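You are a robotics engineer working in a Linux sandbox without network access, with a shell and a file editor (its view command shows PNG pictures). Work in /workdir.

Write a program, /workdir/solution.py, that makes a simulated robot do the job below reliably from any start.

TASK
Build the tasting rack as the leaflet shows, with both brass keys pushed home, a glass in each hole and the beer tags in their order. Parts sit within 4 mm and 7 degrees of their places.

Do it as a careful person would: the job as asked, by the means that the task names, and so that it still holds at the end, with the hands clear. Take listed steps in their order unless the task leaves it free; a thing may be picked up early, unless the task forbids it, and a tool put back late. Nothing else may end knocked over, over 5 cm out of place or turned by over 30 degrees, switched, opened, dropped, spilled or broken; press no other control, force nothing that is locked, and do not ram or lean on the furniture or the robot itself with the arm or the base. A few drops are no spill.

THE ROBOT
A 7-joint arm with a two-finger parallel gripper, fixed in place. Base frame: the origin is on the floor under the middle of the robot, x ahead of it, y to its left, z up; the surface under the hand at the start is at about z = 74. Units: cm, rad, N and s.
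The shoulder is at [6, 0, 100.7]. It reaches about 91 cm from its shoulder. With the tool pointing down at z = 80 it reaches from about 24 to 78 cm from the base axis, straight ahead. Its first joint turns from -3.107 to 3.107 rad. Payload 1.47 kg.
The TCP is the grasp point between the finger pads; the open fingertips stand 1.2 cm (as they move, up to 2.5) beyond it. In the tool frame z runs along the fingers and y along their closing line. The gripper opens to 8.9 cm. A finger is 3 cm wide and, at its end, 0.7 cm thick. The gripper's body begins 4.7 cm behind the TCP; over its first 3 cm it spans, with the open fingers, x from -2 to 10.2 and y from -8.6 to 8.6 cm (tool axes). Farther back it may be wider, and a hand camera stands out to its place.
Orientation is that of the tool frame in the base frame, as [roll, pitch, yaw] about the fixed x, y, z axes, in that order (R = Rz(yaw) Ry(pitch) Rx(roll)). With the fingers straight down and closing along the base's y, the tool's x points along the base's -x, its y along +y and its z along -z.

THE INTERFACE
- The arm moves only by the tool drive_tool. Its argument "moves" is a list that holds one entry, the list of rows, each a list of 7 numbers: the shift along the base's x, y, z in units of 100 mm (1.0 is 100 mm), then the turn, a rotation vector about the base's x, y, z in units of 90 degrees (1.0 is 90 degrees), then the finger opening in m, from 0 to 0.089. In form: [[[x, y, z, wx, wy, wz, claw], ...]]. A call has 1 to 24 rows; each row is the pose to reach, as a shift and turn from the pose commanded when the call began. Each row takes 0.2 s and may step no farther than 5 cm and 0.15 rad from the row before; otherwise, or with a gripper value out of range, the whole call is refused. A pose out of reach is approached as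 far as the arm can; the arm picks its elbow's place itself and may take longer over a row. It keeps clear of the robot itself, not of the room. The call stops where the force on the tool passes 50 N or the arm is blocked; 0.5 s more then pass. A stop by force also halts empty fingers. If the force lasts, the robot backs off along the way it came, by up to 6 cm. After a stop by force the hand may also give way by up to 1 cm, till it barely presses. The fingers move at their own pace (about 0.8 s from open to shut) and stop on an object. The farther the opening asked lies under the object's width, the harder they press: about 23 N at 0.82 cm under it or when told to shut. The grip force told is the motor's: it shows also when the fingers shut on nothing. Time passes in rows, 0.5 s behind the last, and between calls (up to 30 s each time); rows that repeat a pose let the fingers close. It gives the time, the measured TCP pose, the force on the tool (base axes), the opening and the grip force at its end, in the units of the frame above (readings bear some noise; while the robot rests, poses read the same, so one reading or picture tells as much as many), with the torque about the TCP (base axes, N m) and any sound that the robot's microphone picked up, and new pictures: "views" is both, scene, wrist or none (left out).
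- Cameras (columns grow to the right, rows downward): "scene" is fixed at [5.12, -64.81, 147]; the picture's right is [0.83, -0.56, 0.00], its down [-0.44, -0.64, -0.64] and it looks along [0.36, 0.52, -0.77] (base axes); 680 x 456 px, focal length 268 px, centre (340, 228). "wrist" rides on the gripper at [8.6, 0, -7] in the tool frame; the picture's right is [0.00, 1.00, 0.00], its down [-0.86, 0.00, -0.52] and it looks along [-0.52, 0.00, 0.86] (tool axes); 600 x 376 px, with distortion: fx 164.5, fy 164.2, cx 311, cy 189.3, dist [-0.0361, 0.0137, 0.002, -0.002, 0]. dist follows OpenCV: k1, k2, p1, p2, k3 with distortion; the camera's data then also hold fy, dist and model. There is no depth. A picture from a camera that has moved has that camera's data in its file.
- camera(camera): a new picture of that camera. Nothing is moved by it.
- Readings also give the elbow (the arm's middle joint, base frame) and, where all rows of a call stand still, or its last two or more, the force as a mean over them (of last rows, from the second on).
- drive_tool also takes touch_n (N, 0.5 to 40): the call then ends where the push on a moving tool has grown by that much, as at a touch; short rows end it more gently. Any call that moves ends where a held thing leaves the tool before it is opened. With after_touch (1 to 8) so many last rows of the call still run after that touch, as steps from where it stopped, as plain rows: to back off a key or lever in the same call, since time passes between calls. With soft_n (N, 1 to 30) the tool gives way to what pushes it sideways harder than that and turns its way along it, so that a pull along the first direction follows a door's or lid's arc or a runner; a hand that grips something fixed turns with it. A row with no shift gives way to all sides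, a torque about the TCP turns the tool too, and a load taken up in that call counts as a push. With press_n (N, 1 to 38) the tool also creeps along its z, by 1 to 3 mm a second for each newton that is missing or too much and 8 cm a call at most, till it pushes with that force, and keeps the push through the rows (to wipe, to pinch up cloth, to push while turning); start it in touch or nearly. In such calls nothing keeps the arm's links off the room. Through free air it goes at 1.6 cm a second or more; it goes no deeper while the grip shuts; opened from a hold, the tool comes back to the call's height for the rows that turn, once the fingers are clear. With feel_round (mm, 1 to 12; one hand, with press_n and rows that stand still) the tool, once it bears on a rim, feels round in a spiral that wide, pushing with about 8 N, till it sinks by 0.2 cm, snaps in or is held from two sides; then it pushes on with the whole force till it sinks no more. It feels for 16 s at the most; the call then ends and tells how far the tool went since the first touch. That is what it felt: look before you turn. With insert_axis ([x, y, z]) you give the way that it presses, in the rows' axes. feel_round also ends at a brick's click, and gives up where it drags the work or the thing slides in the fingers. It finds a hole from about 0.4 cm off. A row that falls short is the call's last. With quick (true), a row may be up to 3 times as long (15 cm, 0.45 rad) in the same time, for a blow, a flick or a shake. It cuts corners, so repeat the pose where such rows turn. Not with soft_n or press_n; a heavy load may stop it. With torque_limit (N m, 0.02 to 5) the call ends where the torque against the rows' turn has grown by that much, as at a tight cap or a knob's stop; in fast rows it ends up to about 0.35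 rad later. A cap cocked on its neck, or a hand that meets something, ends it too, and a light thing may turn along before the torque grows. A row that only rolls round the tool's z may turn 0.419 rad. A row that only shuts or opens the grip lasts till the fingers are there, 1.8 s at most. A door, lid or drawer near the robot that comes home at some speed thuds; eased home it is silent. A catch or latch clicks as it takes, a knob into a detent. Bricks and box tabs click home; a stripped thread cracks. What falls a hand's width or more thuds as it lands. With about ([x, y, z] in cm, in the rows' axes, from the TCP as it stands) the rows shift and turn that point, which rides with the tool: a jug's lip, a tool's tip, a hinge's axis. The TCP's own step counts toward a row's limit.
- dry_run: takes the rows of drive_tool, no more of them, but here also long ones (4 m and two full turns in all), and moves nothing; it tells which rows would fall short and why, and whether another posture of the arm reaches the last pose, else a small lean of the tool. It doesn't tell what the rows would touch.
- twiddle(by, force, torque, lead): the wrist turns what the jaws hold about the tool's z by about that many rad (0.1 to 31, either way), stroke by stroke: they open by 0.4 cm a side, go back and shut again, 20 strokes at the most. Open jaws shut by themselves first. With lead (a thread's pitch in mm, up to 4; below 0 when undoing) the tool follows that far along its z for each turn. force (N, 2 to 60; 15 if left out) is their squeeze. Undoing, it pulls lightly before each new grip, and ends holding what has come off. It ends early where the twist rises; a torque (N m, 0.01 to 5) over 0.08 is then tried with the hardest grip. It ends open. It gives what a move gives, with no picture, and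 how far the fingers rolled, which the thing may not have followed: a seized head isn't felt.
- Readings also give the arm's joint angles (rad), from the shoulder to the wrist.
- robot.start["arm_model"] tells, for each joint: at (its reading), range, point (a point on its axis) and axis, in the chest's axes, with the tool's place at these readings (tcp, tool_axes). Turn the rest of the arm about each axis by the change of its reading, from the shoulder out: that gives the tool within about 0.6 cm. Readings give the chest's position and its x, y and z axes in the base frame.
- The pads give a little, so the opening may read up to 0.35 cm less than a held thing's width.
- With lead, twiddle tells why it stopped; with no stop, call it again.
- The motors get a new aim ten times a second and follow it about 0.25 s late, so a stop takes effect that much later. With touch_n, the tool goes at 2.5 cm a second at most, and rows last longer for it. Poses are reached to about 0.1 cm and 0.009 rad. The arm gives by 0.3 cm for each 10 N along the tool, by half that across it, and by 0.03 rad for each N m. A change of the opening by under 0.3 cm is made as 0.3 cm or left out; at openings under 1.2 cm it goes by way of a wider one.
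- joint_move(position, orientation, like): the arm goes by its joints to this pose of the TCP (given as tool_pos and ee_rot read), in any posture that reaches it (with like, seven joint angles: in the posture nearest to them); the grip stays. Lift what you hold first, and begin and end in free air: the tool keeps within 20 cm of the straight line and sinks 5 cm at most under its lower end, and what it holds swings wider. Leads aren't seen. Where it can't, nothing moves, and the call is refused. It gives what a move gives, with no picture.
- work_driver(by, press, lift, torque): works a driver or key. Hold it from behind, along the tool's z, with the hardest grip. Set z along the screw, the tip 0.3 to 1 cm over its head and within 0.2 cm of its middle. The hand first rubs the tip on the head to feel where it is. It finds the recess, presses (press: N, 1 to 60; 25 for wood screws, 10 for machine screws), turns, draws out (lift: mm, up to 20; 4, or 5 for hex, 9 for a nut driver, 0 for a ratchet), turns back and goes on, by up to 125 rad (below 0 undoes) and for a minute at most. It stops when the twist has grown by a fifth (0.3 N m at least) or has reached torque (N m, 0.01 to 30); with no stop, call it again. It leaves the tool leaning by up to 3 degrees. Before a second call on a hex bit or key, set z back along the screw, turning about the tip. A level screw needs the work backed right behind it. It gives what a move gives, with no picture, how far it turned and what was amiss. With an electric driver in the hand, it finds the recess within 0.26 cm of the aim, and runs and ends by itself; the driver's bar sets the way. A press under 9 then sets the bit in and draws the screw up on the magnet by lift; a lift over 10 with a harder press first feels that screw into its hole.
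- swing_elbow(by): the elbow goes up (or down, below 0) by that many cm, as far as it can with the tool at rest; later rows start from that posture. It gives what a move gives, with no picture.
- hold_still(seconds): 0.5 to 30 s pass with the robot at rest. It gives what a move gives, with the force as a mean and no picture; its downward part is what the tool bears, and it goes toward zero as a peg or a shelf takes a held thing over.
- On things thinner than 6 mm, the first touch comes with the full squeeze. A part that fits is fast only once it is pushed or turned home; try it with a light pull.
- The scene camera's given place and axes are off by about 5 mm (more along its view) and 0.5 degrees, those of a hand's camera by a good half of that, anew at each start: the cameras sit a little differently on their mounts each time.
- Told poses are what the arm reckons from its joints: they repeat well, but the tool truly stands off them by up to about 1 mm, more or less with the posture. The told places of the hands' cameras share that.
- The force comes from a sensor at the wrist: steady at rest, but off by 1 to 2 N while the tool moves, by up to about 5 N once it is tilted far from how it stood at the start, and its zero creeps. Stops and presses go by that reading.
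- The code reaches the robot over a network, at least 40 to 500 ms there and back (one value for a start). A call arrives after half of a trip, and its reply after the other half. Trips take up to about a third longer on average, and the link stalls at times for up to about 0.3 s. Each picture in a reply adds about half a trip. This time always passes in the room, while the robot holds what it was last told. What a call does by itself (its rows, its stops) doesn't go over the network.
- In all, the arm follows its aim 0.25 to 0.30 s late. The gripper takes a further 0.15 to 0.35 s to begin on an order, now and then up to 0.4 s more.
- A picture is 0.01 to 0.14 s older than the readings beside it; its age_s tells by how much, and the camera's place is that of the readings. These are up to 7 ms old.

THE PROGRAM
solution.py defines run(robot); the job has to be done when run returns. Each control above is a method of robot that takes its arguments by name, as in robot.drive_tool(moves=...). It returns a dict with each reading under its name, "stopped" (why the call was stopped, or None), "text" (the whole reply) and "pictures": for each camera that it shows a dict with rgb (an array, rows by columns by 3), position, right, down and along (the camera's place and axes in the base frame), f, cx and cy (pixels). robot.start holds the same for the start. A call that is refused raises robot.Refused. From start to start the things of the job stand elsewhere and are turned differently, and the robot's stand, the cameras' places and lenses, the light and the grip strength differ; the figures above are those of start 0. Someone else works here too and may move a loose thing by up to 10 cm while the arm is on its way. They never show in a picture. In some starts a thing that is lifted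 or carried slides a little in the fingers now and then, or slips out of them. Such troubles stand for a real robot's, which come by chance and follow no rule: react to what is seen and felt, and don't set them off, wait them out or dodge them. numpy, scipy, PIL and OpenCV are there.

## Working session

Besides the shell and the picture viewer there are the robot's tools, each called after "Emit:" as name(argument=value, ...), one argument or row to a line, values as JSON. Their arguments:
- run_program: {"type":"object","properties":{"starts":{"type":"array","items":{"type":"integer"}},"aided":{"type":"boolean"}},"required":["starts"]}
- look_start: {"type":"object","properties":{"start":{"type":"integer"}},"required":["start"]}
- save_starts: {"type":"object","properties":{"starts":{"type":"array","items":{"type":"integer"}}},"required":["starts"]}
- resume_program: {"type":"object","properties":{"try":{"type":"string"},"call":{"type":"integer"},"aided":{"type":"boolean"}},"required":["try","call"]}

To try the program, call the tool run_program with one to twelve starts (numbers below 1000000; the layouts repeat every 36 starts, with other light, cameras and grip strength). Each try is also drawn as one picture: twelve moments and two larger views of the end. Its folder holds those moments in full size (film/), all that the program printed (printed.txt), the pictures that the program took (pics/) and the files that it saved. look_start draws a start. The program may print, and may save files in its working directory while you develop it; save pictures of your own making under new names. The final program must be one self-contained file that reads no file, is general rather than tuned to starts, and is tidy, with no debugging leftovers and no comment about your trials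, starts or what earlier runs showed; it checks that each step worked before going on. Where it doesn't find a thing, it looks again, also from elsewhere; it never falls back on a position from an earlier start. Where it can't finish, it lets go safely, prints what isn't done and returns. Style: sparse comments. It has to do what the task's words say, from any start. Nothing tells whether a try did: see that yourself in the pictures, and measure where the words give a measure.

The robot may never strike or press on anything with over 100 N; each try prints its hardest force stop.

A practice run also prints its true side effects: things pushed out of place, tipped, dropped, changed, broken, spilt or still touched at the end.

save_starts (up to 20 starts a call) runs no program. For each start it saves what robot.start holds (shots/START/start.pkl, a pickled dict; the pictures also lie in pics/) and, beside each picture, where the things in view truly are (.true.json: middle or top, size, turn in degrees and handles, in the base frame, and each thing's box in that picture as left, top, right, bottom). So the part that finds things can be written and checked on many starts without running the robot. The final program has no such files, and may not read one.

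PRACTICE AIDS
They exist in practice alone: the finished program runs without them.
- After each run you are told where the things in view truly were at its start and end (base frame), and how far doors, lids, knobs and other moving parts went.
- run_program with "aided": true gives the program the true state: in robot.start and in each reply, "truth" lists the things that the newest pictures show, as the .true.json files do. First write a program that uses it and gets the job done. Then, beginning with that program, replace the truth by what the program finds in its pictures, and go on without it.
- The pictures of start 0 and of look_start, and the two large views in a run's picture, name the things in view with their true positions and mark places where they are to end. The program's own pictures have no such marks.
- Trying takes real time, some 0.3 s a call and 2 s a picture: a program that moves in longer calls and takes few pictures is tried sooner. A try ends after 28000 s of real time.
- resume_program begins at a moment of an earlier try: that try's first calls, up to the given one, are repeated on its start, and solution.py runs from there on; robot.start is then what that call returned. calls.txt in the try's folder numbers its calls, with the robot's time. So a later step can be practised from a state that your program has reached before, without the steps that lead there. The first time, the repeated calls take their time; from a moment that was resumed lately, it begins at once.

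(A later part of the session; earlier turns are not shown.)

```bash
cd /workdir; cat src/h_table.py src/i_grips.py
```

```text
TAG_TINTS = {"pilsner": (-0.48, 0.07), "wheat": (0.88, 0.21), "pale ale": (1.28, 0.19), "amber": (1.06, -0.25),
             "stout": (0.33, -0.02)}
WIDELY, NEARLY = (1, 1, 1e-3, 1e-4, 1e-4, 0.08), (0.3, 0.3, 0.03, 1e-4, 1e-4, 0.02)
HALF_TURN = flat(0, 0, 0, np.pi)


def handiness(spots, obstacles, heights):
    """How well the hand gets at spots: they should be clear of other things, and at a fair distance from the robot."""
    room = np.min([obstacles.nearest(spots + Z * height) for height in heights], 0)
    return np.minimum(room, 13) - np.maximum(0, np.abs(norm(spots[:, :2]) - 55) - 16)


class Table:
    """What is where, as far as the pictures have shown."""

    def __init__(self):
        self.paddle, self.deck, self.block = Thing("paddle", PADDLE), Thing("deck", DECK), Thing("block", BLOCK)
        self.leaflet = Thing("leaflet", LEAFLET)
        self.legs, self.keys = [Thing("leg", LEG) for _ in range(2)], [Thing("key", KEY) for _ in range(2)]
        self.tags = [Thing(beer + " tag", TAG) for beer in TAG_TINTS]
        self.glasses = [Thing("glass", GLASS) for _ in range(5)]
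        self.parts = self.legs + [self.deck] + self.keys + self.tags + self.glasses
        self.all = [self.paddle, self.block, self.leaflet] + self.parts
        self.held, self.top, self.known = None, None, False

    def others(self, *things):
        return [t for t in self.all if t.pose is not None and t is not self.held and t not in things]

    def opaque(self, *things):
        return [t for t in self.others(*things) if t.shape is not GLASS]

    def group(self, thing):
        """The thing and all that stands in it."""
        return [thing] + [t for t in self.others() if t.base is thing]

    def fit(self, things, views, spread=WIDELY, reaches=(5, 3, 2, 1.5, 1.5), extra=()):
        """Fits things that move as one; gives the fit and that move. spread is in the base's axes."""
        centre = frame(things[0].pos)

        def move(x):
            return centre @ nudge(x) @ inv(centre)

        sights = [Sight(v, t.shape, lambda x, back=inv(v.pose), pose=t.pose: back @ move(x) @ pose,
                        solids_in(v, self.opaque(t), 0.02) + list(extra)) for v in views for t in things]
        fit = Fit(sights, spread, reaches)
        log("fit", things[0].name, fit.x, fit.share, fit.matches)
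        return fit, move(fit.x)

    def track(self, thing, views, by=None, share=0.6, least=25, **options):
        """Updates a thing's pose, and that of all in it, if the pictures bear it out."""
        fit, move = self.fit(by or [thing], views, **options)
        if fit.share < share or fit.matches < least:
            return False
        self.relocate(thing, move @ thing.pose)
        return True

    def relocate(self, thing, pose):
        if thing.pose is not None:
            for part in self.group(thing)[1:]:
                part.pose = pose @ inv(thing.pose) @ part.pose
        thing.pose = pose

    def choose(self, thing, views, poses):
        """Takes the pose at which the edges of the thing and of all in it match best."""
        found = []
        for pose in poses:
            self.relocate(thing, pose)
            fit, move = self.fit([t for t in self.group(thing) if t.shape is not GLASS], views, reaches=(7, 5, 3, 2, 1.5, 1.5))
            found.append((fit.share * (fit.matches > 40), move @ pose))
            if found[-1][0] > 0.85:
                break
        share, pose = max(found, key=lambda c: c[0], default=(0, None))
        if pose is not None:
            self.relocate(thing, pose)
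        return share > 0.55

    def sort_block(self, views):
        """Tells by the tags' colours which way round the block stands and which tag is which."""
        def tint(pose, point):
            values = [v.at(apply(pose, [point]), v.tint) for v in views]
            return np.median([t[0] for t, seen in values if seen[0]] or [(9, 9, 9)], 0)[:2]

        found = []
        for pose in (self.block.pose, self.block.pose @ HALF_TURN):
            seen = np.array([tint(pose, (3.05, 4.2 * k, 3.0)) for k in range(-2, 3)])
            cost = norm((np.array(list(TAG_TINTS.values()))[:, None] - seen) * (1, 2))
            order = linear_sum_assignment(cost)[1]
            found.append((cost[range(5), order].sum(), pose, order))
        cost, pose, order = min(found, key=lambda c: c[0])
        log("tags", order, [c[0] for c in found])
        if cost < 1.5:
            self.block.pose = pose
            homes = [(-4, -5, 0), (-4, 5, 0)] + [(3.05, 4.2 * (k - 2), -1.1) for k in order]
            for part, home in zip(self.legs + self.tags, homes):
                part.pose, part.base = pose @ frame(home), self.block
        return cost < 1.5

    def find_block(self, views):
        poses = [pose for _, pose in spot_block(views)]
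        if self.tags[0].pose is None:
            return self.choose(self.block, views, poses) and self.sort_block(views)
        return self.choose(self.block, views, [self.block.pose] + [p @ S for p in poses for S in (np.eye(4), HALF_TURN)])

    def find_loose(self, views):
        """Finds the glasses and the keys; tells whether all were found."""
        glasses, keys = self.glasses, self.keys
        rims = spot_glasses(views, Plan(TABLE + GLASS_HEIGHT, 0.2), 8)
        rims = [(score, p) for score, p in rims if Obstacles([self.paddle]).nearest(p[None, :3, 3])[0] > 1]
        brass = spot_keys(views, self.opaque(*keys), Plan(TABLE + 0.9, 0.33), 2)
        log("loose", np.array([c[0] for c in rims]), np.array([c[0] for c in brass]))
        for things, found in ((glasses, rims), (keys, brass)):
            poses = [pose for score, pose in found if score > 0.45]
            for thing, pose in zip(things, poses + [None] * len(things)):
                thing.pose = pose
        return all(t.pose is not None for t in glasses + keys)

    def match(self, thing, views, guesses, hull=None):
        """The best score and pose that guesses lead to; each guess comes with how far it may tilt."""
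        found, reaches = [], (7, 5, 4, 3, 2, 1.5) if thing.shape is DECK else (5, 3, 2, 1.5, 1.5)
        twins, grains = [t for t in self.others(thing) if t.shape is thing.shape], thing.shape.surface(0.7, 0.25)
        for tilt, guess in guesses:
            thing.pose = guess
            fit, move = self.fit([thing], views, (0.3, 0.3, 0.3, tilt + 1e-4, tilt + 1e-4, 0.1), reaches)
            pose, thing.pose = move @ guess, None
            middle = apply(pose, thing.shape.middle)
            votes = hull.rate(pose[None, :3, :3], middle[None])[0] if hull else 0
            taken = bool(twins) and (Obstacles(twins).nearest(apply(pose, grains)) < 0).mean() > 0.2
            found.append((fit.share * min(1, fit.matches / 40) + votes - 0.3 * tilt - taken, pose))
        return max(found, key=lambda c: c[0])

    def locate(self, thing, views, spot):
        """Finds a lost part near a spot, however it lies; tells whether it did."""
        shape, others, known = thing.shape, self.others(thing), [(0.03, thing.last)]
        least, found = {GLASS: 0.55, DECK: 0.8}.get(shape, 0.7), []
        if shape is GLASS:
            for score, pose in spot_glasses(views, Plan(TABLE + GLASS_HEIGHT, 0.12, spot - 17, spot + 17), 6):
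                if score > 0.45 and Obstacles(others).nearest(apply(pose, [Z * 3])) > 1.8:
                    thing.pose = pose
                    return True
        if shape is DECK:
            found.append((*self.match(thing, views, known + [(0.05, p) for p in spot_fallen_deck(views, spot, yaw_of(thing.last))]), None))
        else:
            for centre in Hull(views, thing, others, spot, 15, 0.5).likeliest(3):
                hull = Hull(views, thing, others, centre, shape.size / 2 + 1.5, shape.size / 40)
                guesses = known + [(0.1 * k, p) for k in (0, 1) for p in hull.poses(centre, k)]
                found.append((*self.match(thing, views, guesses, hull), hull))
                if found[-1][0] > least + 0.15:
                    break
        score, pose, hull = max(found, key=lambda c: c[0])
        log("first", score)
        for shakes in np.random.default_rng(0).normal(size=(3, 14, 6)) * np.repeat([0.3, 1.6 / shape.size], 3):
            if least - 0.25 < score < least + 0.25:
                shakes = np.r_[shakes, np.eye(6)[3:] * np.pi / 2]
                guesses = [(0.1, pose @ frame(shape.middle) @ nudge(shake) @ frame(-shape.middle)) for shake in shakes]
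                score, pose = max((score, pose), self.match(thing, views, guesses, hull), key=lambda c: c[0])
        log("locate", thing.name, score, apply(pose, shape.middle), pose[2, :3])
        if score > least:
            thing.pose = levelled(shape, oriented(shape, pose, views, others))
        return score > least

    def map_top(self, views):
        """Notes the spots that lie well within the table's edges."""
        plan, things = Plan(TABLE, 1.0), Obstacles(self.others())
        top = (plan.mean(views, is_table) > 0.6) | (np.array([things.nearest(row) for row in plan.points]) < 1.5)
        top = cv2.morphologyEx(top.astype(np.uint8), cv2.MORPH_CLOSE, np.ones((7, 7), np.uint8))
        self.top = plan.points[cv2.erode(top, np.ones((9, 9), np.uint8)) > 0]

    def hazards(self):
        """A function that tells how unwise it is to carry something over spots: 0 over bare table, most over a glass."""
        top, things = cKDTree(self.top[:, :2]), Obstacles(self.others(self.deck))
        delicate = Obstacles([self.leaflet] + [t for t in self.others() if t.shape is GLASS and t.base is None])

        def hazard(xy):
            spots = np.c_[xy, np.full(len(xy), TABLE + 1)]
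            return ramp(things.nearest(spots), 5, 1) + 2 * ramp(delicate.nearest(spots), 6, 2) + 3 * ramp(top.query(xy)[0], 0, 3)

        return hazard

    def resting_places(self, thing, side, near):
        """For each of the spots with most room for the hand, the poses in which a part can lie there on a side."""
        spots, obstacles, shape = self.top, Obstacles(self.others(thing)), thing.shape
        cost = 0.06 * norm(spots - near) - handiness(spots, obstacles, (1, 9))
        lying, top, chosen = frame((0, 0, 0), side) @ frame(-shape.middle), cKDTree(spots[:, :2]), []
        lying[2, 3] -= apply(lying, shape.skin)[:, 2].min()

        def fits(pose):
            points = apply(pose, shape.skin)
            return obstacles.nearest(points).min() > 1.5 and top.query(points[:, :2])[0].max() < 3

        for spot in spots[np.argsort(cost)][:2500]:
            if len(chosen) < 8 and all(norm(spot - other) > 5 for other in chosen):
                poses = list(filter(fits, (flat(*spot, yaw) @ lying for yaw in degrees(0, 360, 30))))
                if poses:
                    chosen.append(spot)
                    yield poses


class Hold:
    """Jaws for a part of some width: how far the measured width may differ, and their play to take it and to let it go."""

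    def __init__(self, width, slack=0.35, play=2.0, loose=1.2):
        self.width, self.slack = width, slack
        self.open, self.loose = round(width + play, 1), round(width + min(loose, play), 1)


class TopHold(Hold):
    """A hold on an upright part: where and how deep the pads bite, and how low the tips may go."""

    def __init__(self, width, heading, bite, depth, floor, turns, corner=0.0, cost=0.0, **jaws):
        super().__init__(width, **jaws)
        self.heading, self.bite, self.depth, self.floor, self.corner, self.cost = heading, bite, depth, floor, corner, cost
        self.turns = [flat(0, 0, 0, 2 * np.pi * k / turns) for k in range(turns)]

    def tool(self, lean):
        """The tool's pose in the part's frame."""
        back = (self.corner * np.clip(lean / 0.5, -1, 1), 0, self.depth - tip_depth(self.width))
        T = downward(self.bite, self.heading, lean) @ frame(back)
        return shifted(T, Z * max(0, self.floor - apply(T, hand_points(self.width))[:, 2].min()))


HOLDS = {LEG: [TopHold(1.2, np.pi / 2, (0, 0, 6.0), 1.6, 4.2, 2), TopHold(3.0, 0, (0, 0, 6.0), 1.4, 4.2, 2, cost=1.0)],
         TAG: [TopHold(0.7, 0, (0, 0, 3.2), 1.3, 1.7, 2), TopHold(4.6, np.pi / 2, (0, 0, 3.7), 0.5, 2.0, 2, cost=1.5, loose=0.7),
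               TopHold(0.7, 0, (0, 0, 3.2), 1.3, 2.0, 2, cost=2.0, play=1.0)],
         DECK: [TopHold(6.0, 0, (0, 0, -0.45), 0.5, -0.95, 2)],
         KEY: [TopHold(1.4, heading, (1.05, 0, 1.25), 0.9, 0.35, 1, 0.7) for heading in (0, np.pi)],
         GLASS: [TopHold(5.2, 0, (0, 0, GLASS_HEIGHT), 2.0, 0, 24)]}
KEY_TOP_HOLDS = [TopHold(1.6, heading, (1.05, 0, 1.5), 0.6, 1.0, 1, 0.9, 0.5 + 0.5 * abs(np.sin(2 * heading)),
                         slack=0.6, play=2.2, loose=1.6) for heading in degrees(0, 360, 22.5)]
LEANS = [0] + [s * a for a in (0.15, 0.3, 0.45, 0.6, 0.72, 0.85) for s in (1, -1)] + [0.95, 1.05]
Grip = collections.namedtuple("Grip", "merit thing hold tool pick_turn put_turn")

# For fallen parts: the boxes whose faces take the pads, each with its closing axis, and the sides that a part rests on.
PADS = {KEY: [(axis, KEY.boxes[0]) for axis in range(3)] + [(0, np.array([(-1.75, -0.4, 0), (1.75, 0.4, 0.8)]))],
        LEG: [(axis, box) for axis in (0, 1) for box in LEG.boxes[:2]] + [(2, LEG.boxes[0])],
        TAG: [(axis, TAG.boxes[0]) for axis in range(3)],
        GLASS: [(0, np.array([(-2.4, -0.3, 3), (2.4, 0.3, 9.2)]))],
        DECK: []}
RESTS = {KEY: SIDES[2:5], LEG: SIDES[2:6], TAG: SIDES[2:6], GLASS: [GLASS_LYING], DECK: []}


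def pinches(shape, ups):
    """Holds and tool poses that keep the hand off the table with each of ups pointing up; the firmest come first."""
    body, found = shape.surface(0.3), []
    for axis, (lo, hi) in PADS[shape]:
        across, centre = np.eye(3)[axis], (lo + hi) / 2
        hold, narrow = (Hold(round((hi - lo)[axis], 1), 0.5, play) for play in (2.1, 1.0))
        hand = np.vstack([hand_points(hold.width), hand_points(hold.open)])
        margin = np.interp(hand[:, 2], (-4, -1), (0.6, 0.13))
        face = np.stack(np.meshgrid(*[[0] if k == axis else np.arange(lo[k] + 0.05, hi[k], 0.1) - centre[k] for k in range(3)]), -1)
        proud = (np.abs((body - centre) @ across) > hold.width / 2 + 0.05) & (shape is not GLASS)
        for angle, side in itertools.product(degrees(0, 360, 5), (across, -across)):
            ahead = turn(across * angle) @ np.eye(3)[axis - 1]
            R, steep = np.c_[np.cross(side, ahead), side, ahead], -np.array(ups) @ ahead
            if steep.min() < 0.48:
                continue
            room = np.array([(hand @ R.T @ up - margin).min() + centre @ up - (body @ up).min() for up in ups])
            local, pad, tip = (body - centre) @ R, face.reshape(-1, 3) @ R, tip_depth(hold.width)
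            for aside in np.arange(-4, 4.1, 0.4):
                in_way = local[proud & (np.abs(local[:, 0] - aside) < 1.7), 2]
                depth = min(((room + aside * np.array(ups) @ R[:, 0]) / steep).min(), local[:, 2].min() + 3.8,
                            in_way.min(initial=9) - tip - 0.2, pad[:, 2].max() - tip + 0.3)
                bite = pad[(np.abs(pad[:, 0] - aside) < 1.25) & (np.abs(pad[:, 2] - depth - tip + 1.25) < 1.25)]
                if len(bite) >= 20:
                    firm = min(len(bite), 150) ** 0.5 / 6 - 0.1 * norm(centre + R @ bite.mean(0) - shape.middle) + steep.min()
                    G = frame(centre + R @ (aside, 0, depth), R)
                    found += [(firm, hold, G), (firm - 1.5, narrow, G)]
    return sorted(found, key=lambda c: -c[0])
```

```bash
cd /workdir; cat src/j_hand.py
```

```text
HOVER = 4.5


class Hand:
    """Looks, travels, picks up and sets down."""

    def __init__(self, robot):
        self.arm, self.table = Arm(robot), Table()
        self.planner = Planner(self.arm.joints)
        self.mount, self.tint, self.in_hand, self.grip = np.eye(4), None, None, None
        self.variation = itertools.cycle((0, 0, 0.4, -0.4, -0.4, 0.4))

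    def look(self):
        view = self.arm.picture()
        view.pose = view.told @ self.mount
        if self.tint is None:
            self.tint = table_tint([view])
        view.tint = tints(view.rgb) - self.tint
        return view

    def lookout(self, bearing, distance, height, lean, roll=0.0):
        return self.planner.join(np.array([bearing, distance, height, roll, 0, -lean]))

    def head_for(self, goal, opening=None):
        """Follows a free way; tells whether the arm got to the goal."""
        arm, table, points = self.arm, self.table, hand_points(round(max(self.arm.width, opening or 0), 1))
        if table.held:
            points = np.vstack([points, apply(self.in_hand, table.held.shape.skin)])
        poses = self.planner.route(arm.aim, goal, Cloud(points), Obstacles(table.others()), table.held and table.hazards())
        if poses is None:
            arm.shift(Z * 3, step=0.5, touch_n=5)
            self.check_hold()
            raise Trouble("there is no free way for the hand")
        arm.drive(poses + [goal], opening)
        log("travel", len(poses), self.planner.split(goal), arm.angles, arm.stopped and arm.stopped[:60])
        self.check_hold()
        if arm.stopped and "force" in arm.stopped:
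            table.known = False
            raise Trouble("the arm was stopped on its way")
        return np.dot(gap(arm.tool, goal), (1, 10)) < 0.8

    def travel(self, goal, opening=None):
        """Goes to a pose; where the joints have wound up, they are unwound on the way."""
        arm = self.arm
        if abs(arm.angles[2]) > 0.5 and not self.table.held:
            arm.raise_elbow()
        if not (self.head_for(goal, opening) or self.head_for(goal, opening)) or abs(arm.angles[4]) > 2.1:
            self.unwind()
            if not self.head_for(goal, opening):
                raise Trouble("the arm does not get there")

    def unwind(self):
        """Takes the hand high up, if need be leaning it outward, and there brings the joints into their plain posture."""
        arm, (bearing, distance, _, roll) = self.arm, self.planner.split(self.arm.tool)[:4]
        self.head_for(self.lookout(bearing, 40, 110, 0, roll))
        if arm.tool[2, 3] < 100:
            arm.move(self.lookout(bearing, np.clip(distance, 45, 55), 110, 0.7, roll), touch_n=15)
        log("unwind", arm.angles, arm.tool[2, 3])
        arm.settle(self.lookout(bearing, 40, 110, 0))
        self.check_hold()

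    def look_from(self, T):
        """A list with the view from a pose, or from nearer the robot; empty if there is no room for the hand."""
        planner, things = self.planner, Obstacles(self.table.others())
        for back in (0, 4, 8, 12):
            pose = planner.pulled_in(planner.split(T) + (0, -back, back / 2, 0, 0, 0))
            if planner.reaches(pose) and things.clearance(pose, hand_cloud(MAX_WIDTH), 3) > 2.5:
                self.travel(pose, MAX_WIDTH)
                return [self.look()]
        return []

    def look_round(self, spot):
        """Close views of a spot from several sides, a little different each time."""
        bearing, farther = self.arm.joints.bearing(spot) + next(self.variation), 5 * next(self.variation)
        return [view for roll, out in ((-2.3, 8), (-1.1, 10), (0, -5), (1.1, 10), (2.3, 8))
                for view in self.look_from(downward((*spot[:2], TABLE + 17), bearing + roll) @ frame(X * (out + farther)))]

    def search(self, thing):
        """Looks for a lost part where it was last, then all round."""
        table, last = self.table, apply(thing.last, thing.shape.middle)
        around = [last + turn(Z * a) @ X * far for far, step in ((20, 60), (36, 40)) for a in degrees(0, 360, step)]
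        for spot in [last, last] + [p for p in around if norm((table.top - p)[:, :2]).min() < 6] + [last]:
            views = self.look_round(spot)
            log("dump", "search", table.all.index(thing), spot, log_state(table), [(v.told, v.pose) for v in views], self.tint)
            if len(views) > 1 and table.locate(thing, views, spot):
                if norm((thing.middle - spot)[:2]) > 7:
                    spot = thing.middle
                    thing.lose("is seen from afar")
                    views = self.look_round(spot) + views[-2:]
                    log("dump", "search", table.all.index(thing), spot, log_state(table), [(v.told, v.pose) for v in views], self.tint)
                    if not table.locate(thing, views, spot):
                        continue
                thing.sure = norm(thing.middle - last) < 0.5
                return
        raise Hopeless(f"the {thing.name} was not found")

    def check_hold(self):
        arm, thing = self.arm, self.table.held
        if thing and (arm.width < 0.5 * self.grip.hold.width or "left the tool" in (arm.stopped or "")):
            thing.pose, self.table.held = arm.tool @ self.in_hand, None
            raise thing.lose("slipped out of the fingers")

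    def merit(self, T, opening, obstacles):
        """How good a pose is for gripping or letting go; -inf where it won't do."""
        above = T @ frame(-Z * HOVER)
        if not all(self.planner.reaches(P) for P in (T, above, shifted(T, Z * 2))):
            return -np.inf
        stretch, bend = self.arm.joints.stretch(T), self.arm.joints.bend(T)
        if bend < LEAST_BEND:
            return -np.inf
        room = min(obstacles.clearance(P, hand_cloud(opening), 1.5) for P in (T, above))
        if room < 0.12 or (hand_points(opening) @ T[2, :3]).min() + T[2, 3] < TABLE + 0.05:
            return -np.inf
        return room - 0.1 * abs(self.planner.split(T)[3]) - 0.4 * max(0, stretch - 63, 20 - stretch) - 3 * max(0, 0.25 - bend)

    def plan_grip(self, thing, goals, holds=None, among=None, least=-np.inf):
        """The best grip that serves both for picking the part and for setting it down at one of the goals."""
        things, best = Obstacles(among or self.table.others(thing)), None
        for lean, hold in itertools.product(LEANS, holds or HOLDS[thing.shape]):
            cost = 3 * abs(lean) + hold.cost
            if least > 3 - cost:
                continue
            G = hold.tool(lean)
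            picks = np.array([self.merit(thing.pose @ S @ G, hold.open, things) for S in hold.turns])
            if picks.max() + 1.5 - cost <= least:
                continue
            for goal in goals:
                puts = np.array([self.merit(goal @ S @ G, hold.loose, things) for S in hold.turns])
                merits = picks[:, None] + puts - cost - 0.5 * (len(picks) == 2) * (1 - np.eye(len(picks)))
                i, k = np.unravel_index(merits.argmax(), merits.shape)
                if merits[i, k] > least:
                    least = merits[i, k]
                    best = Grip(least, thing, hold, G, hold.turns[i], inv(goals[0]) @ goal @ hold.turns[k])
        return best

    def plan_pinch(self, thing, side, among, spin=0.0):
        """A grip on a fallen part, and a pose on the given side in which to set it down; spin turns the grip round a glass."""
        things, picks, S = Obstacles(among or self.table.others(thing)), [], flat(0, 0, 0, spin)
        for firm, hold, G in pinches(thing.shape, [up @ S[:3, :3] for up in (thing.pose[2, :3], side[2])]):
            if len(picks) < 60:
                merit = self.merit(thing.pose @ S @ G, hold.open, things)
                picks += [(firm + 0.6 * min(merit, 0.8), hold, S @ G)] * int(merit > -np.inf)
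        if not picks:
            return None
        righting = pinches(thing.shape, [side[2], Z])[:1] if side[2, 2] < 0.9 else []
        for goals in self.table.resting_places(thing, side, thing.middle):
            for score, hold, G in sorted(picks, key=lambda c: -c[0])[:10]:
                merits = [sum(self.merit(goal @ T, h.open, things) for _, h, T in [(score, hold, G)] + righting) for goal in goals]
                if max(merits) > 0:
                    return Grip(score, thing, hold, G, np.eye(4), np.eye(4)), goals[np.argmax(merits)]

    def plan_move(self, thing, among=None):
        """A grip and a free place for standing a part upright, or else for laying it so that this can be done next."""
        if thing.pose[2, 2] > 0.9:
            for goals in self.table.resting_places(thing, SIDES[0], thing.middle):
                goals = goals[:1] if thing.shape is GLASS else goals
                grip = self.plan_grip(thing, goals, HOLDS[thing.shape] + KEY_TOP_HOLDS * (thing.shape is KEY), among)
                if grip:
                    return grip, goals[0] @ grip.put_turn
        sides = [SIDES[0]] + sorted(RESTS[thing.shape], key=lambda side: -side[2] @ thing.pose[2, :3]) * (not thing.upright)
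        spins = (0, 0.25, -0.25, 0.5, -0.5) if thing.shape is GLASS else (0,)
        return next(filter(None, (self.plan_pinch(thing, side, among, spin) for spin in spins for side in sides)), None)

    def plan_drag(self, thing, among=None):
        """A pose with the shut fingertips on a part, and a level shift that gives the part more room."""
        things, itself = Obstacles(among or self.table.others(thing)), Obstacles([thing])
        body, foot = apply(thing.pose, thing.shape.surface(0.8, 0.25)), np.r_[thing.middle[:2], TABLE]
        least, shifts = min(things.nearest(body).min(), 0.1) - 0.1, []
        for angle in yaw_of(self.table.paddle.pose) + degrees(0, 360, 10):
            line = np.arange(25)[:, None] * (turn(Z * angle) @ X)
            free = np.cumprod([things.nearest(body + d).min() > least and norm(self.table.top - foot - d).min() < 3 for d in line])
            gains = handiness(foot + line, things, (4, 9)) - 0.1 * norm(line)
            shifts += [(gain, d) for gain, d in zip((gains - gains[0]) * free, line) if gain > 0.5]
        presses = []
        for heading, lean in itertools.product(degrees(0, 360, 22.5), (0, 0.3, -0.3, 0.6, -0.6, 0.9)):
            tips = apply(downward((0, 0, 0), heading, lean), hand_points(0))
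            low = tips[tips[:, 2] < tips[:, 2].min() + 0.05].mean(0)
            poses = (downward(point - low + Z * 0.5, heading, lean) for point in body[np.argsort(norm(body - foot - 9 * Z))[:40:2]])
            T = next((T for T in poses if itself.clearance(T, hand_cloud(0), 1) > 0 and self.merit(T, 0, things) > -np.inf), None)
            presses += [] if T is None else [(abs(lean) + 0.5 * norm((T[:3, 3] + low - foot)[:2]) - 0.3 * self.merit(T, 0, things), T)]
        for (_, shift), (_, T) in itertools.product(sorted(shifts, key=lambda c: -c[0]), sorted(presses, key=lambda c: c[0])[:8]):
            if all(self.merit(shifted(T, shift * s), 0, things) > -np.inf for s in np.linspace(1, 0, int(norm(shift)) + 1)):
                return thing, T, shift

    def sight(self, thing, view):
        """Finds a part exactly, from just above it."""
        table = self.table
        if thing.shape is GLASS and thing.upright:
            score, pose = rim_near(view, thing.pose)
            log("rim", score, (pose - thing.pose)[:3, 3])
            thing.pose = pose if score > 0.5 else thing.pose
            return score > 0.5
        if thing.base is table.block:
            table.known = table.track(table.block, [view], table.group(table.block), spread=NEARLY)
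            return table.known and table.track(thing, [view], least=10, spread=(.07, .07, .01, 1e-4, 1e-4, .01), reaches=(2, 1.5, 1.5))
        if thing.upright:
            return table.track(thing, [view], least=15, spread=(.3, .3, 1e-3, 1e-4, 1e-4, .1))
        return table.track(thing, [view], least=15, spread=(.1, .1, .02, .005, .005, .02), reaches=(3, 2, 1.5, 1.5))

    def watch_glasses(self, view):
        """Makes sure that the loose glasses in sight still stand where they did."""
        table = self.table
        for glass in table.others():
            if glass.shape is GLASS and glass.base is None and glass.upright and not glass.sure:
                rim = apply(glass.pose, GLASS.P[GLASS.P[:, 2] == GLASS_HEIGHT])
                ahead = rim.mean(0) - view.pose[:3, 3]
                seen = view.at(rim, view.tint)[1] & ~hidden(apply(inv(view.pose), rim), solids_in(view, table.opaque(), 0.3))
                if seen.mean() > 0.9 and norm(ahead) < 40 and unit(ahead)[2] < -0.3 and rim_near(view, glass.pose)[0] < 0.25:
                    raise glass.lose("has been moved")

    def pick(self, grip):
        arm, table, thing, self.grip = self.arm, self.table, grip.thing, grip
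        log("pick", thing.name, thing.pos, grip.merit, grip.hold.width, self.planner.split(thing.pose @ grip.pick_turn @ grip.tool))
        thing.pose = thing.pose @ grip.pick_turn
        hover = thing.pose @ grip.tool @ frame(-Z * HOVER)
        if thing.shape is not GLASS and any(t.base is None and norm(t.pos - thing.pos) < 22 for t in table.glasses):
            self.travel(self.planner.pulled_in(self.planner.split(shifted(hover, Z * 8))), grip.hold.open)
            self.watch_glasses(self.look())
        self.travel(hover, grip.hold.open)
        view = self.look()
        self.watch_glasses(view)
        if not (self.sight(thing, view) or thing.sure):
            raise thing.lose("is no longer where it was")
        T, thing.sure = thing.pose @ grip.tool, False
        arm.move(T @ frame(-Z * (HOVER - 0.5)))
        arm.move(T, step=0.5, touch_n=6)
        if gap(arm.tool, T)[0] < 0.35:
            arm.grip(0)
        log("grip", arm.width, arm.force, gap(arm.tool, T))
        if abs(arm.width - grip.hold.width) > grip.hold.slack:
            arm.grip(grip.hold.open)
            self.back_off()
            raise thing.lose("was not gripped properly")
        self.in_hand, table.held = inv(grip.tool), thing
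        arm.drive([shifted(arm.aim, Z * up) for up in (0.5, 1, 1.5, 2, 2.7, 3.5)])
        if Obstacles(table.others()).nearest(apply(arm.tool @ self.in_hand, thing.shape.skin)).min() < 0:
            arm.shift(Z * 3, step=1, touch_n=8)
        log("lift", arm.width, arm.force, arm.stopped)
        self.check_hold()

    def inspect(self, view):
        """Measures how the part really sits in the fingers; a leg or tag, seen edge on, shows only larger shifts."""
        thing, held = self.table.held, inv(view.pose) @ self.arm.tool
        if thing.shape is not GLASS:
            fit = Fit([Sight(view, thing.shape, lambda x: held @ nudge(x) @ self.in_hand, masked=thing.shape is DECK)],
                      (0.1, 0.05, 0.05, 0.005, 0.01, 0.005), (3, 2, 1.5, 1.5))
            log("inhand", thing.name, fit.x, fit.share, fit.matches)
            if thing.shape in (DECK, KEY) or norm(fit.x[:3]) > 0.14:
                self.in_hand = nudge(fit.x) @ self.in_hand

    def lower(self, T, step=0.25, touch=4):
        """Lowers the held part to a little below a pose or to a touch; gives the height that is left."""
        self.arm.move(shifted(T, -Z * 0.45), step=step, touch_n=touch)
        log("lower", (self.arm.tool - T)[:3, 3], self.arm.force, self.arm.stopped and self.arm.stopped[:30])
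        self.check_hold()
        return (self.arm.tool - T)[2, 3]

    def release(self):
        arm, thing = self.arm, self.table.held
        thing.pose, thing.base, self.table.held = arm.tool @ self.in_hand, None, None
        arm.grip(self.grip.hold.loose)
        return thing

    def back_off(self):
        self.arm.move(self.arm.aim @ frame(-Z * HOVER), step=1.5)

    def set_down(self, pose):
        """Sets the held part on the table, and checks that it stays as it was put."""
        self.travel(shifted(pose @ inv(self.in_hand), Z * 3))
        self.inspect(self.look())
        T = pose @ inv(self.in_hand)
        self.arm.move(shifted(T, Z * 2.8))
        self.lower(T, 0.2, 3)
        thing = self.release()
        self.back_off()
        thing.pose, view = pose, self.look()
        if thing.shape is KEY and thing.upright:
            score, pose = key_at([view], thing.pos, self.table.opaque(thing))
            thing.pose = pose if score > 0.45 else thing.pose
        if not self.sight(thing, view):
            raise thing.lose("did not stay as it was put")

    def put_away(self):
        """Stands the held part on the table, so that it can be gripped afresh."""
        table, things, spot = self.table, Obstacles(self.table.others()), self.arm.tool[:3, 3]
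        for side in (SIDES[0], (self.arm.tool @ self.in_hand)[:3, :3]):
            for goals in table.resting_places(table.held, side, spot):
                merits = [self.merit(goal @ inv(self.in_hand), self.grip.hold.loose, things) for goal in goals]
                if max(merits) > 0:
                    return self.set_down(goals[np.argmax(merits)])
        raise Trouble(f"there is no room to set the {table.held.name} down")

    def carry(self, grip, pose):
        self.pick(grip)
        self.set_down(pose)
        return grip.thing

    def drag(self, thing, T, shift):
        """Presses lightly on a part with shut fingers and draws it along."""
        arm = self.arm
        self.travel(T @ frame(-Z * HOVER), 0)
        arm.move(T, step=0.5, touch_n=3)
        arm.move(shifted(T, -Z * 1.0), step=0.15, touch_n=2.5)
        start = arm.aim
        arm.drive([shifted(start, shift * s - Z * 0.1) for s in np.linspace(0, 1, int(2 * norm(shift)) + 2)], touch_n=10)
        log("drag", shift, (start - T)[:3, 3], (arm.aim - start)[:3, 3], arm.force, arm.stopped)
        thing.pose = shifted(thing.pose, 0.6 * (arm.aim - start)[:3, 3])
        self.back_off()
        thing.lose("has been drawn away")

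    def relay(self, thing):
        """Brings a part to where there is room for the hand, or else takes away a part that is in the way of that."""
        table = self.table
        movable = [t for t in table.others(thing, table.deck) if t in table.parts and (t.base is not table.paddle or t.shape in (TAG, GLASS))]
        near = sorted(movable, key=lambda t: norm(t.middle - thing.middle))
        for plan, action in ((self.plan_move, self.carry), (self.plan_drag, self.drag)):
            move = plan(thing)
            if move:
                return action(*move)
            if plan(thing, table.others(thing, *near)):
                freeing = [t for t in near[:4] if plan(thing, table.others(thing, t))]
                move = next(filter(None, map(self.plan_move, freeing + near[:4])), None)
                if move:
                    return self.carry(*move)
        raise thing.lose("cannot be reached")
```

```bash
cd /workdir; cat src/k_build.py; cat devlog.py; cat x_slip.py
```

```text
LEG_PLACES, DECK_PLACE = [frame((x, ROW_Y, 0)) for x in (-LEG_X, LEG_X)], frame((0, ROW_Y, 5))
KEY_PLACES, KEY_HANDOVER = [flat(-17.65, ROW_Y, 5, np.pi), flat(17.65, ROW_Y, 5, 0)], 1.05
ENTRY = {LEG: 1.05, TAG: 1.1, DECK: 3.75, GLASS: 5.0}
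SEATED = {LEG: 0.6, TAG: 0.6, DECK: 1.2, GLASS: 2.2}
PECKS = 0.12 * np.array([(0, 0), (1, 0), (-1, 0), (0, 1), (0, -1), (1, 1), (-1, -1), (1, -1), (-1, 1), (2.2, 0), (-2.2, 0),
                         (2.2, 1), (-2.2, -1), (2.2, -1), (-2.2, 1), (0, 2), (0, -2)])
Step = collections.namedtuple("Step", "name place things")


class Builder(Hand):
    """The steps of the leaflet."""

    def __init__(self, robot):
        super().__init__(robot)
        table, self.relaid, self.in_doubt = self.table, set(), False
        self.steps = [Step("leg", place, table.legs) for place in LEG_PLACES] + [Step("deck", DECK_PLACE, [table.deck])]
        self.steps += [Step("key", place, table.keys) for place in KEY_PLACES]
        self.steps += [Step(tag.name, frame((x, TAG_Y, -1.1)), [tag]) for x, tag in zip(PLACES_X, table.tags)]
        self.steps += [Step("glass", frame((x, ROW_Y, 0)), table.glasses) for x in PLACES_X]

    def open_steps(self):
        paddle = self.table.paddle
        return [step for step in self.steps if not any(
            t.base is paddle and norm(t.pos - apply(paddle.pose, step.place[:3, 3])) < 1 for t in step.things)]

    def survey(self):
        """Finds everything that is still needed, looking from more places while something is missing."""
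        table, joints, first = self.table, self.arm.joints, self.table.top is None
        views, table.known = [], not first
        if first:
            for bearing in (np.clip(joints.bearing(self.arm.tool[:3, 3]), -0.3, 0.3), 0.7, -0.7):
                self.arm.settle(self.lookout(bearing, 42, 108, 0.5))
                views.append(self.look())
                if table.choose(table.paddle, views, [p for _, p in spot_paddle(views)]):
                    break
        if table.paddle.pose is None:
            raise Trouble("the paddle was not found")
        bearing, missing = joints.bearing(table.paddle.pos), []
        for tour in (((-0.5, 54, 0.45), (-0.8, 42, 0.1), (0, 38, 0.3), (0.6, 48, 0.35)),
                     ((0.9, 40, 0.1), (0.2, 58, 0.4), (-0.3, 36, 0), (-0.9, 58, 0.3), (-1.3, 42, 0.2))):
            for turned, out, lean in tour:
                self.travel(self.lookout(bearing + turned, out, 106, lean), MAX_WIDTH)
                views.append(self.look())
            missing = self.find_all(views, first)
            if not missing:
                table.known = True
                return table.map_top(views) if first else None
        raise Trouble("not found: " + ", ".join(missing))

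    def find_all(self, views, first):
        table, joints = self.table, self.arm.joints

        def find(thing, spot):
            known = [] if thing.pose is None else [thing.pose]
            return table.choose(thing, views, known) or table.choose(thing, views, [p for _, p in spot(views)])

        if first:
            self.calibrate(views, [table.paddle])
        spots = [(table.paddle, spot_paddle), (table.leaflet, spot_leaflet)] + [(table.deck, spot_deck)] * first
        missing = [thing.name for thing, spot in spots if not find(thing, spot)]
        if missing:
            return missing
        if first:
            close = []
            for roll in (-1.9, 0, 1.9):
                self.travel(self.lookout(joints.bearing(table.paddle.pos), joints.distance(table.paddle.pos) - 6, 91, 0, roll))
                close.append(self.look())
            self.calibrate(views + close, [table.paddle, table.deck])
            table.track(table.leaflet, views)
        return ["block"] * (not table.find_block(views)) + ["a glass or key"] * (first and not table.find_loose(views))

    def calibrate(self, views, flats):
        """Finds how the camera really sits on the hand, together with the places of flat things on the table."""
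        def pose(x, k):
            return flats[k].pose @ flat(x[7 + 3 * k], x[8 + 3 * k], x[6], x[9 + 3 * k])

        fit = Fit([Sight(v, thing.shape, lambda x, v=v, k=k: inv(v.told @ nudge(x)) @ pose(x, k))
                   for v in views for k, thing in enumerate(flats)],
                  [0.3] * 3 + [0.008] * 3 + [0.05] + [1, 1, 0.1] * len(flats), (7, 6, 4, 3, 2, 1.5, 1.5),
                  np.r_[self.mount[:3, 3], turn_of(self.mount), np.zeros(1 + 3 * len(flats))])
        log("calibrate", fit.x, fit.share)
        self.mount = nudge(fit.x)
        for k, thing in enumerate(flats):
            thing.pose = pose(fit.x, k)
        for view in views:
            view.pose = view.told @ self.mount

    def follow_rack(self, views, shape=None):
        """Updates the rack's pose by the pieces that matter for a part of this shape."""
        table = self.table
        by = [table.paddle] + [t for t in table.legs + [table.deck] * (shape is not TAG) if t.base is table.paddle]
        extra = solids_of(table.held.shape, inv(views[0].pose) @ self.arm.tool @ self.in_hand, 0.1) if table.held else []
        table.known = table.track(table.paddle, views, by, 0.5, 10, spread=NEARLY, extra=extra)
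        if not table.known:
            raise Trouble("the rack is not where it was")

    def line_up(self, place):
        """Brings the held part over its place by a picture; gives the tool's pose with the part seated."""
        paddle, shape = self.table.paddle, self.table.held.shape
        above = Z * (ENTRY[shape] + 2.6)
        aside = -11 * paddle.pose[:3, 1] * np.sign(paddle.pose[:3, 1] @ paddle.pos) * (shape is DECK)
        self.travel(shifted(paddle.pose @ place @ inv(self.in_hand), above + aside))
        view = self.look()
        self.inspect(view)
        self.follow_rack([view], shape)
        T = paddle.pose @ place @ inv(self.in_hand)
        self.arm.move(shifted(T, above - Z * 0.3), step=2, wait=1)
        self.check_hold()
        return T

    def insert(self, place):
        """Lowers the held part into its place, which is given in the paddle's frame."""
        thing = self.table.held
        T = self.line_up(place)
        if self.lower(T) > SEATED[thing.shape] and not self.feel_in(place, T):
            self.arm.shift(Z * (ENTRY[thing.shape] + 1), step=0.5)
            raise Trouble(f"the {thing.name} does not go in")
        self.release()
        self.back_off()
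        self.confirm(thing, place)

    def feel_in(self, place, T):
        """Measures beside the slot how far the part has slid in the fingers, then tries spots round the aim."""
        arm, shape = self.arm, self.table.held.shape
        axes = self.table.paddle.pose[:3, :2].T[[0, 1] if shape is TAG else [1, 0]]
        arm.shift(Z * (ENTRY[shape] + 0.4), step=0.5)
        if shape in (LEG, TAG):
            arm.shift(0.6 * axes[1])
            slid = self.lower(shifted(T, 0.6 * axes[1]), 0.2) - ENTRY[shape]
            log("slid", slid)
            self.in_hand = inv(T) @ shifted(T @ self.in_hand, -Z * slid * (slid > 0.2))
            arm.shift(Z * 0.6, step=0.5)
        T = self.line_up(place)
        for peck in PECKS * (1 if shape in (LEG, TAG) else 2):
            aim = shifted(T, peck @ axes)
            arm.move(shifted(aim, Z * (arm.aim - aim)[2, 3]), wait=1)
            left = self.lower(aim, 0.2)
            if left < SEATED[shape]:
                return True
            arm.shift(Z * max(0.5, ENTRY[shape] + 0.5 - left), step=0.5)
        return False

    def confirm(self, thing, place):
        """Checks by a picture that a part sits in its place; a tag shows that only from the front."""
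        table = self.table
        thing.pose, thing.base = table.paddle.pose @ place, table.paddle
        front = shifted(self.arm.aim, 2 * Z - 10 * table.paddle.pose[:3, 1])
        views = thing.shape is TAG and self.look_from(front) or [self.look()]
        self.follow_rack(views, thing.shape)
        wanted = thing.pose
        if thing.shape is GLASS:
            seen = self.sight(thing, views[0])
        else:
            seen = table.track(thing, views, least=10, share=0.5, spread=(.1, .1, .05, .01, .01, .01), reaches=(3, 2, 1.5))
        far, angle = gap(thing.pose, wanted)
        log("confirm", thing.name, seen, far, angle)
        if not seen or angle > 0.09 or far > (0.22 if thing.shape is KEY and not thing.sure else 0.35):
            raise thing.lose("does not sit in its place")

    def insert_key(self, place):
        """Slides the key part way in along the deck, lets go, and pushes it home with shut fingers."""
        arm, table = self.arm, self.table

        def key_out(out, aside=0.0, up=0.0):
            return table.paddle.pose @ place @ frame((out, aside, up)) @ inv(self.in_hand)

        self.travel(key_out(2.6, up=2.2))
        view = self.look()
        self.inspect(view)
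        self.follow_rack([view])
        arm.move(key_out(2.5, up=1.9))
        if self.lower(key_out(2.5, up=1.1), 0.2, 3) < -0.3:
            self.lower(key_out(2.5, up=0.15), 0.08, 2)
        up = max((arm.tool - key_out(2.5))[2, 3], -0.15) + 0.06
        for aside, higher in ((0, 0), (0.13, 0), (-0.13, 0), (0, 0.12), (0.26, 0.05), (-0.26, 0.05)):
            arm.move(key_out(2.5, aside, up + higher), step=0.3)
            arm.move(key_out(KEY_HANDOVER, aside, up + higher), step=0.1, touch_n=4)
            self.check_hold()
            log("slide", (inv(table.paddle.pose @ place) @ arm.tool @ self.in_hand)[:3, 3])
            if (inv(table.paddle.pose @ place) @ arm.tool @ self.in_hand)[0, 3] < 1.4:
                key = self.release()
                arm.shift(3 * (table.paddle.pose @ place)[:3, 0], step=1)
                return self.push_home(key, place)
        arm.move(key_out(2.6, up=up + 0.2), step=0.5)
        arm.shift(Z * 1.5)
        raise Trouble("the key does not go in")

    def pusher(self, place):
        """The tool's pose with shut fingers behind a key that is home."""
        home, things = self.table.paddle.pose @ place, Obstacles([self.table.leaflet])
        poses = [home @ frame(X * 2.1) @ hold.tool(0) for hold in HOLDS[KEY]]
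        return max(poses, key=lambda T: max(self.merit(T, 0, things), -9) - gap(T, self.arm.aim)[1])

    def push_home(self, key, place):
        arm, out, pusher = self.arm, (self.table.paddle.pose @ place)[:3, 0], self.pusher(place)
        arm.move(shifted(pusher, out * 1.7), opening=0, wait=3)
        arm.move(pusher, step=0.1, touch_n=3)
        log("home", (arm.tool - pusher)[:3, 3] @ out, arm.force, arm.stopped and arm.stopped[:30])
        arm.shift(out * 1.0, opening=3.0)
        self.back_off()
        self.confirm(key, place)

    def reclaim(self, thing):
        """Finds a lost part, and takes it as done if it sits in an open place."""
        table = self.table
        self.search(thing)
        for step in self.open_steps():
            for turned in HOLDS[thing.shape][0].turns if thing in step.things else ():
                place = step.place @ turned
                off = inv(table.paddle.pose @ place) @ thing.pose
                far, angle = norm(apply(off, thing.shape.middle) - thing.shape.middle), norm(turn_of(off))
                if thing.shape is KEY and 0.2 < off[0, 3] < 1.5 and norm(off[1:3, 3]) < 0.35 and angle < 0.3:
                    self.travel(shifted(self.pusher(place), (table.paddle.pose @ place)[:3, 0] * 1.7 + Z * 3), 0)
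                    return self.push_home(thing, place)
                if far < 0.35 and (thing.upright if thing.shape is GLASS else angle < 0.1):
                    thing.pose, thing.base = table.paddle.pose @ place, table.paddle
                    return

    def awkward_key(self):
        """A key that the hand could hardly take once the legs and the deck stand."""
        table = self.table
        fixed = [table.paddle, table.leaflet] + [Thing("", step.things[0].shape, table.paddle.pose @ step.place) for step in self.steps[:3]]
        for key in (t for t in table.keys if t not in self.relaid):
            later = self.plan_move(key, fixed)
            if not later or later[0].merit < 0:
                now = self.plan_move(key, fixed[:2])
                if now and (not later or now[0].merit > later[0].merit + 0.5):
                    return key

    def fill(self, step):
        """Puts a part into the step's place, or first sets it where it can be gripped for that."""
        table, shape = self.table, step.things[0].shape
        goal = table.paddle.pose @ step.place @ frame(X * KEY_HANDOVER * (shape is KEY))
        loose = sorted((t for t in step.things if t.base is not table.paddle), key=lambda t: -self.arm.joints.distance(t.pos))

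        def first_grip(**options):
            return next(filter(None, (self.plan_grip(t, [goal], **options) for t in loose)), None)

        grip = first_grip(least=0.3)
        if not grip and (shape is not KEY or loose[-1] in self.relaid):
            grip = first_grip()
        if not grip:
            return self.relaid.add(self.relay(loose[-1]))
        self.pick(grip)
        (self.insert_key if shape is KEY else self.insert)(step.place @ grip.put_turn)

    def astray(self, thing):
        """Whether a loose part has fallen over or lies on the rack."""
        rack = Obstacles(self.table.group(self.table.paddle))
        return thing.base is None and (not thing.upright or rack.nearest(apply(thing.pose, thing.shape.skin) - Z * 0.3).min() < -0.1)

    def review(self):
        """Looks the rack over and marks as lost what is out of place with no stray part on it; tells whether it is complete."""
        table, joints, views = self.table, self.arm.joints, []
        for x in (-16, 16):
            spot = apply(table.paddle.pose, (x, ROW_Y, 0))
            self.travel(self.lookout(joints.bearing(spot), joints.distance(spot) - 9, TABLE + 22, 0), MAX_WIDTH)
            views.append(self.look())
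        self.follow_rack(views)
        strays = list(filter(self.astray, table.parts))
        for thing in table.group(table.paddle)[1:]:
            if strays and Obstacles(strays).nearest(apply(thing.pose, thing.shape.skin)).min() < 1.5:
                continue
            if thing.shape is GLASS:
                gone = max(rim_near(view, thing.pose)[0] for view in views) < 0.3
            else:
                fit, move = table.fit([thing], views, (.1, .1, .05, .01, .01, .01), (3, 2, 1.5))
                gone = fit.samples > 20 and (fit.share < 0.4 or norm(fit.x[:3]) > 0.25)
            log("check", thing.name, gone)
            if gone and not thing.sure:
                print("Trouble:", thing.lose("is out of place"))
        self.in_doubt = False
        return not self.open_steps()

    def act(self):
        """Does the next thing that is due; tells whether the job is done."""
        table = self.table
        if table.held:
            return self.put_away()
        if not table.known:
            return self.survey()
        for thing in table.parts:
            if thing.pose is None:
                return self.reclaim(thing)
        steps = self.open_steps()
        if self.in_doubt or not steps:
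            return self.review()
        for thing in table.parts:
            if self.astray(thing) and not (thing is table.deck and steps[0].name == "deck"):
                self.in_doubt = Obstacles(table.group(table.paddle)).nearest(apply(thing.pose, thing.shape.skin)).min() < 3
                self.relay(thing)
                return False
        key = len(steps) == len(self.steps) and self.awkward_key()
        return self.relaid.add(self.relay(key)) if key else self.fill(steps[0])

    def build(self, patience=24):
        """Works till the job is done, or till that many actions in a row have brought it no further."""
        fewest, idle = len(self.steps), 0
        while idle < patience:
            try:
                if self.act():
                    return True
            except (Trouble, self.arm.robot.Refused) as trouble:
                log("TROUBLE", trouble, self.arm.stopped)
                print("Trouble:", trouble)
                self.in_doubt = True
            except Hopeless as reason:
                print("Giving up:", reason)
                break
            left = len(self.open_steps())
            fewest, idle = (left, 0) if left < fewest else (fewest, idle + 1)
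        return False

    def give_up(self):
        """Lets go of what is held once it rests on something, and takes the hand up."""
        arm = self.arm
        if self.table.held:
            arm.shift(Z * (TABLE - arm.aim[2, 3]), step=0.4, touch_n=4)
            self.release()
            self.back_off()
        arm.shift(Z * max(0, TABLE + 20 - arm.aim[2, 3]), step=1, touch_n=10)


def run(robot):
    builder = Builder(robot)
    if not builder.build():
        log("GAVE UP")
        builder.give_up()
        print("Not done:", ", ".join(step.name for step in builder.open_steps()) or "the last check of the rack")


class Logged:
    def __init__(self, robot):
        import time
        self.r, self.start, self.Refused, self.log, self.n = robot, robot.start, robot.Refused, [], 0
        self.f = open("log.pkl", "wb")
        self.put("start", {}, robot.start, 0)

    def put(self, name, kw, out, dt):
        import pickle
        pickle.dump((self.n, name, kw, out, dt), self.f)
        self.f.flush()

    def __getattr__(self, name):
        import time
        def call(**kw):
            t = time.time()
            out = getattr(self.r, name)(**kw)
            self.n += 1
            self.put(name, kw, out, time.time() - t)
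            return out
        return call


LOG = {}


def log(*a):
    if a[0] == "dump":
        import pickle
        with open("dumps.pkl", "ab") as f:
            return pickle.dump((LOG["robot"].n,) + a[1:], f)
    if "f" not in LOG:
        LOG["f"] = open("notes.txt", "w")
    with np.printoptions(precision=3, suppress=True, linewidth=200):
        print(LOG["robot"].n if "robot" in LOG else 0, *[round(x, 3) if isinstance(x, float) else x for x in a], file=LOG["f"], flush=True)


_run = run


def run(robot):
    robot = Logged(robot); LOG["robot"] = robot
    _run(robot)


def log_state(table):
    return [(t.pose, t.base and t.base.name, t.last) for t in table.all], table.top


_head_for = Hand.head_for
DROP = {"p": 0.5, "done": set(), "rng": None}


def _dropping(self, goal, opening=None):
    thing, arm = self.table.held, self.arm
    if DROP["rng"] is None:
        DROP["rng"] = np.random.default_rng(int(abs(arm.robot.start["tool_pos"][0]) * 100) + 2)
    rng = DROP["rng"]
    if thing is None or thing in DROP["done"]:
        return _head_for(self, goal, opening)
    DROP["done"].add(thing)
    if rng.random() > DROP["p"] * (0.6 if thing.shape is GLASS else 1):
        return _head_for(self, goal, opening)
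    points = np.vstack([hand_points(round(arm.width, 1)), apply(self.in_hand, thing.shape.skin)])
    poses = self.planner.route(arm.aim, goal, Cloud(points), Obstacles(self.table.others()), self.table.hazards()) + [goal] * 4
    k = int(rng.integers(0, min(12, len(poses) - 3)))
    held = arm.opening
    rows = [[*(T - arm.aim)[:3, 3] / 10, *turn_of(T @ inv(arm.aim)) / (np.pi / 2), (held if i < k else self.grip.hold.loose) / 100] for i, T in enumerate(poses[:k + 4])]
    arm.note(arm.robot.drive_tool(moves=[np.array(rows).tolist()]))
    arm.aim, arm.aim_known, arm.opening = arm.tool, False, self.grip.hold.loose
    thing.pose, self.table.held = arm.tool @ self.in_hand, None
    log("DROP", thing.name, k, len(poses), thing.pos)
    raise thing.lose("was dropped")


Hand.head_for = _dropping
```

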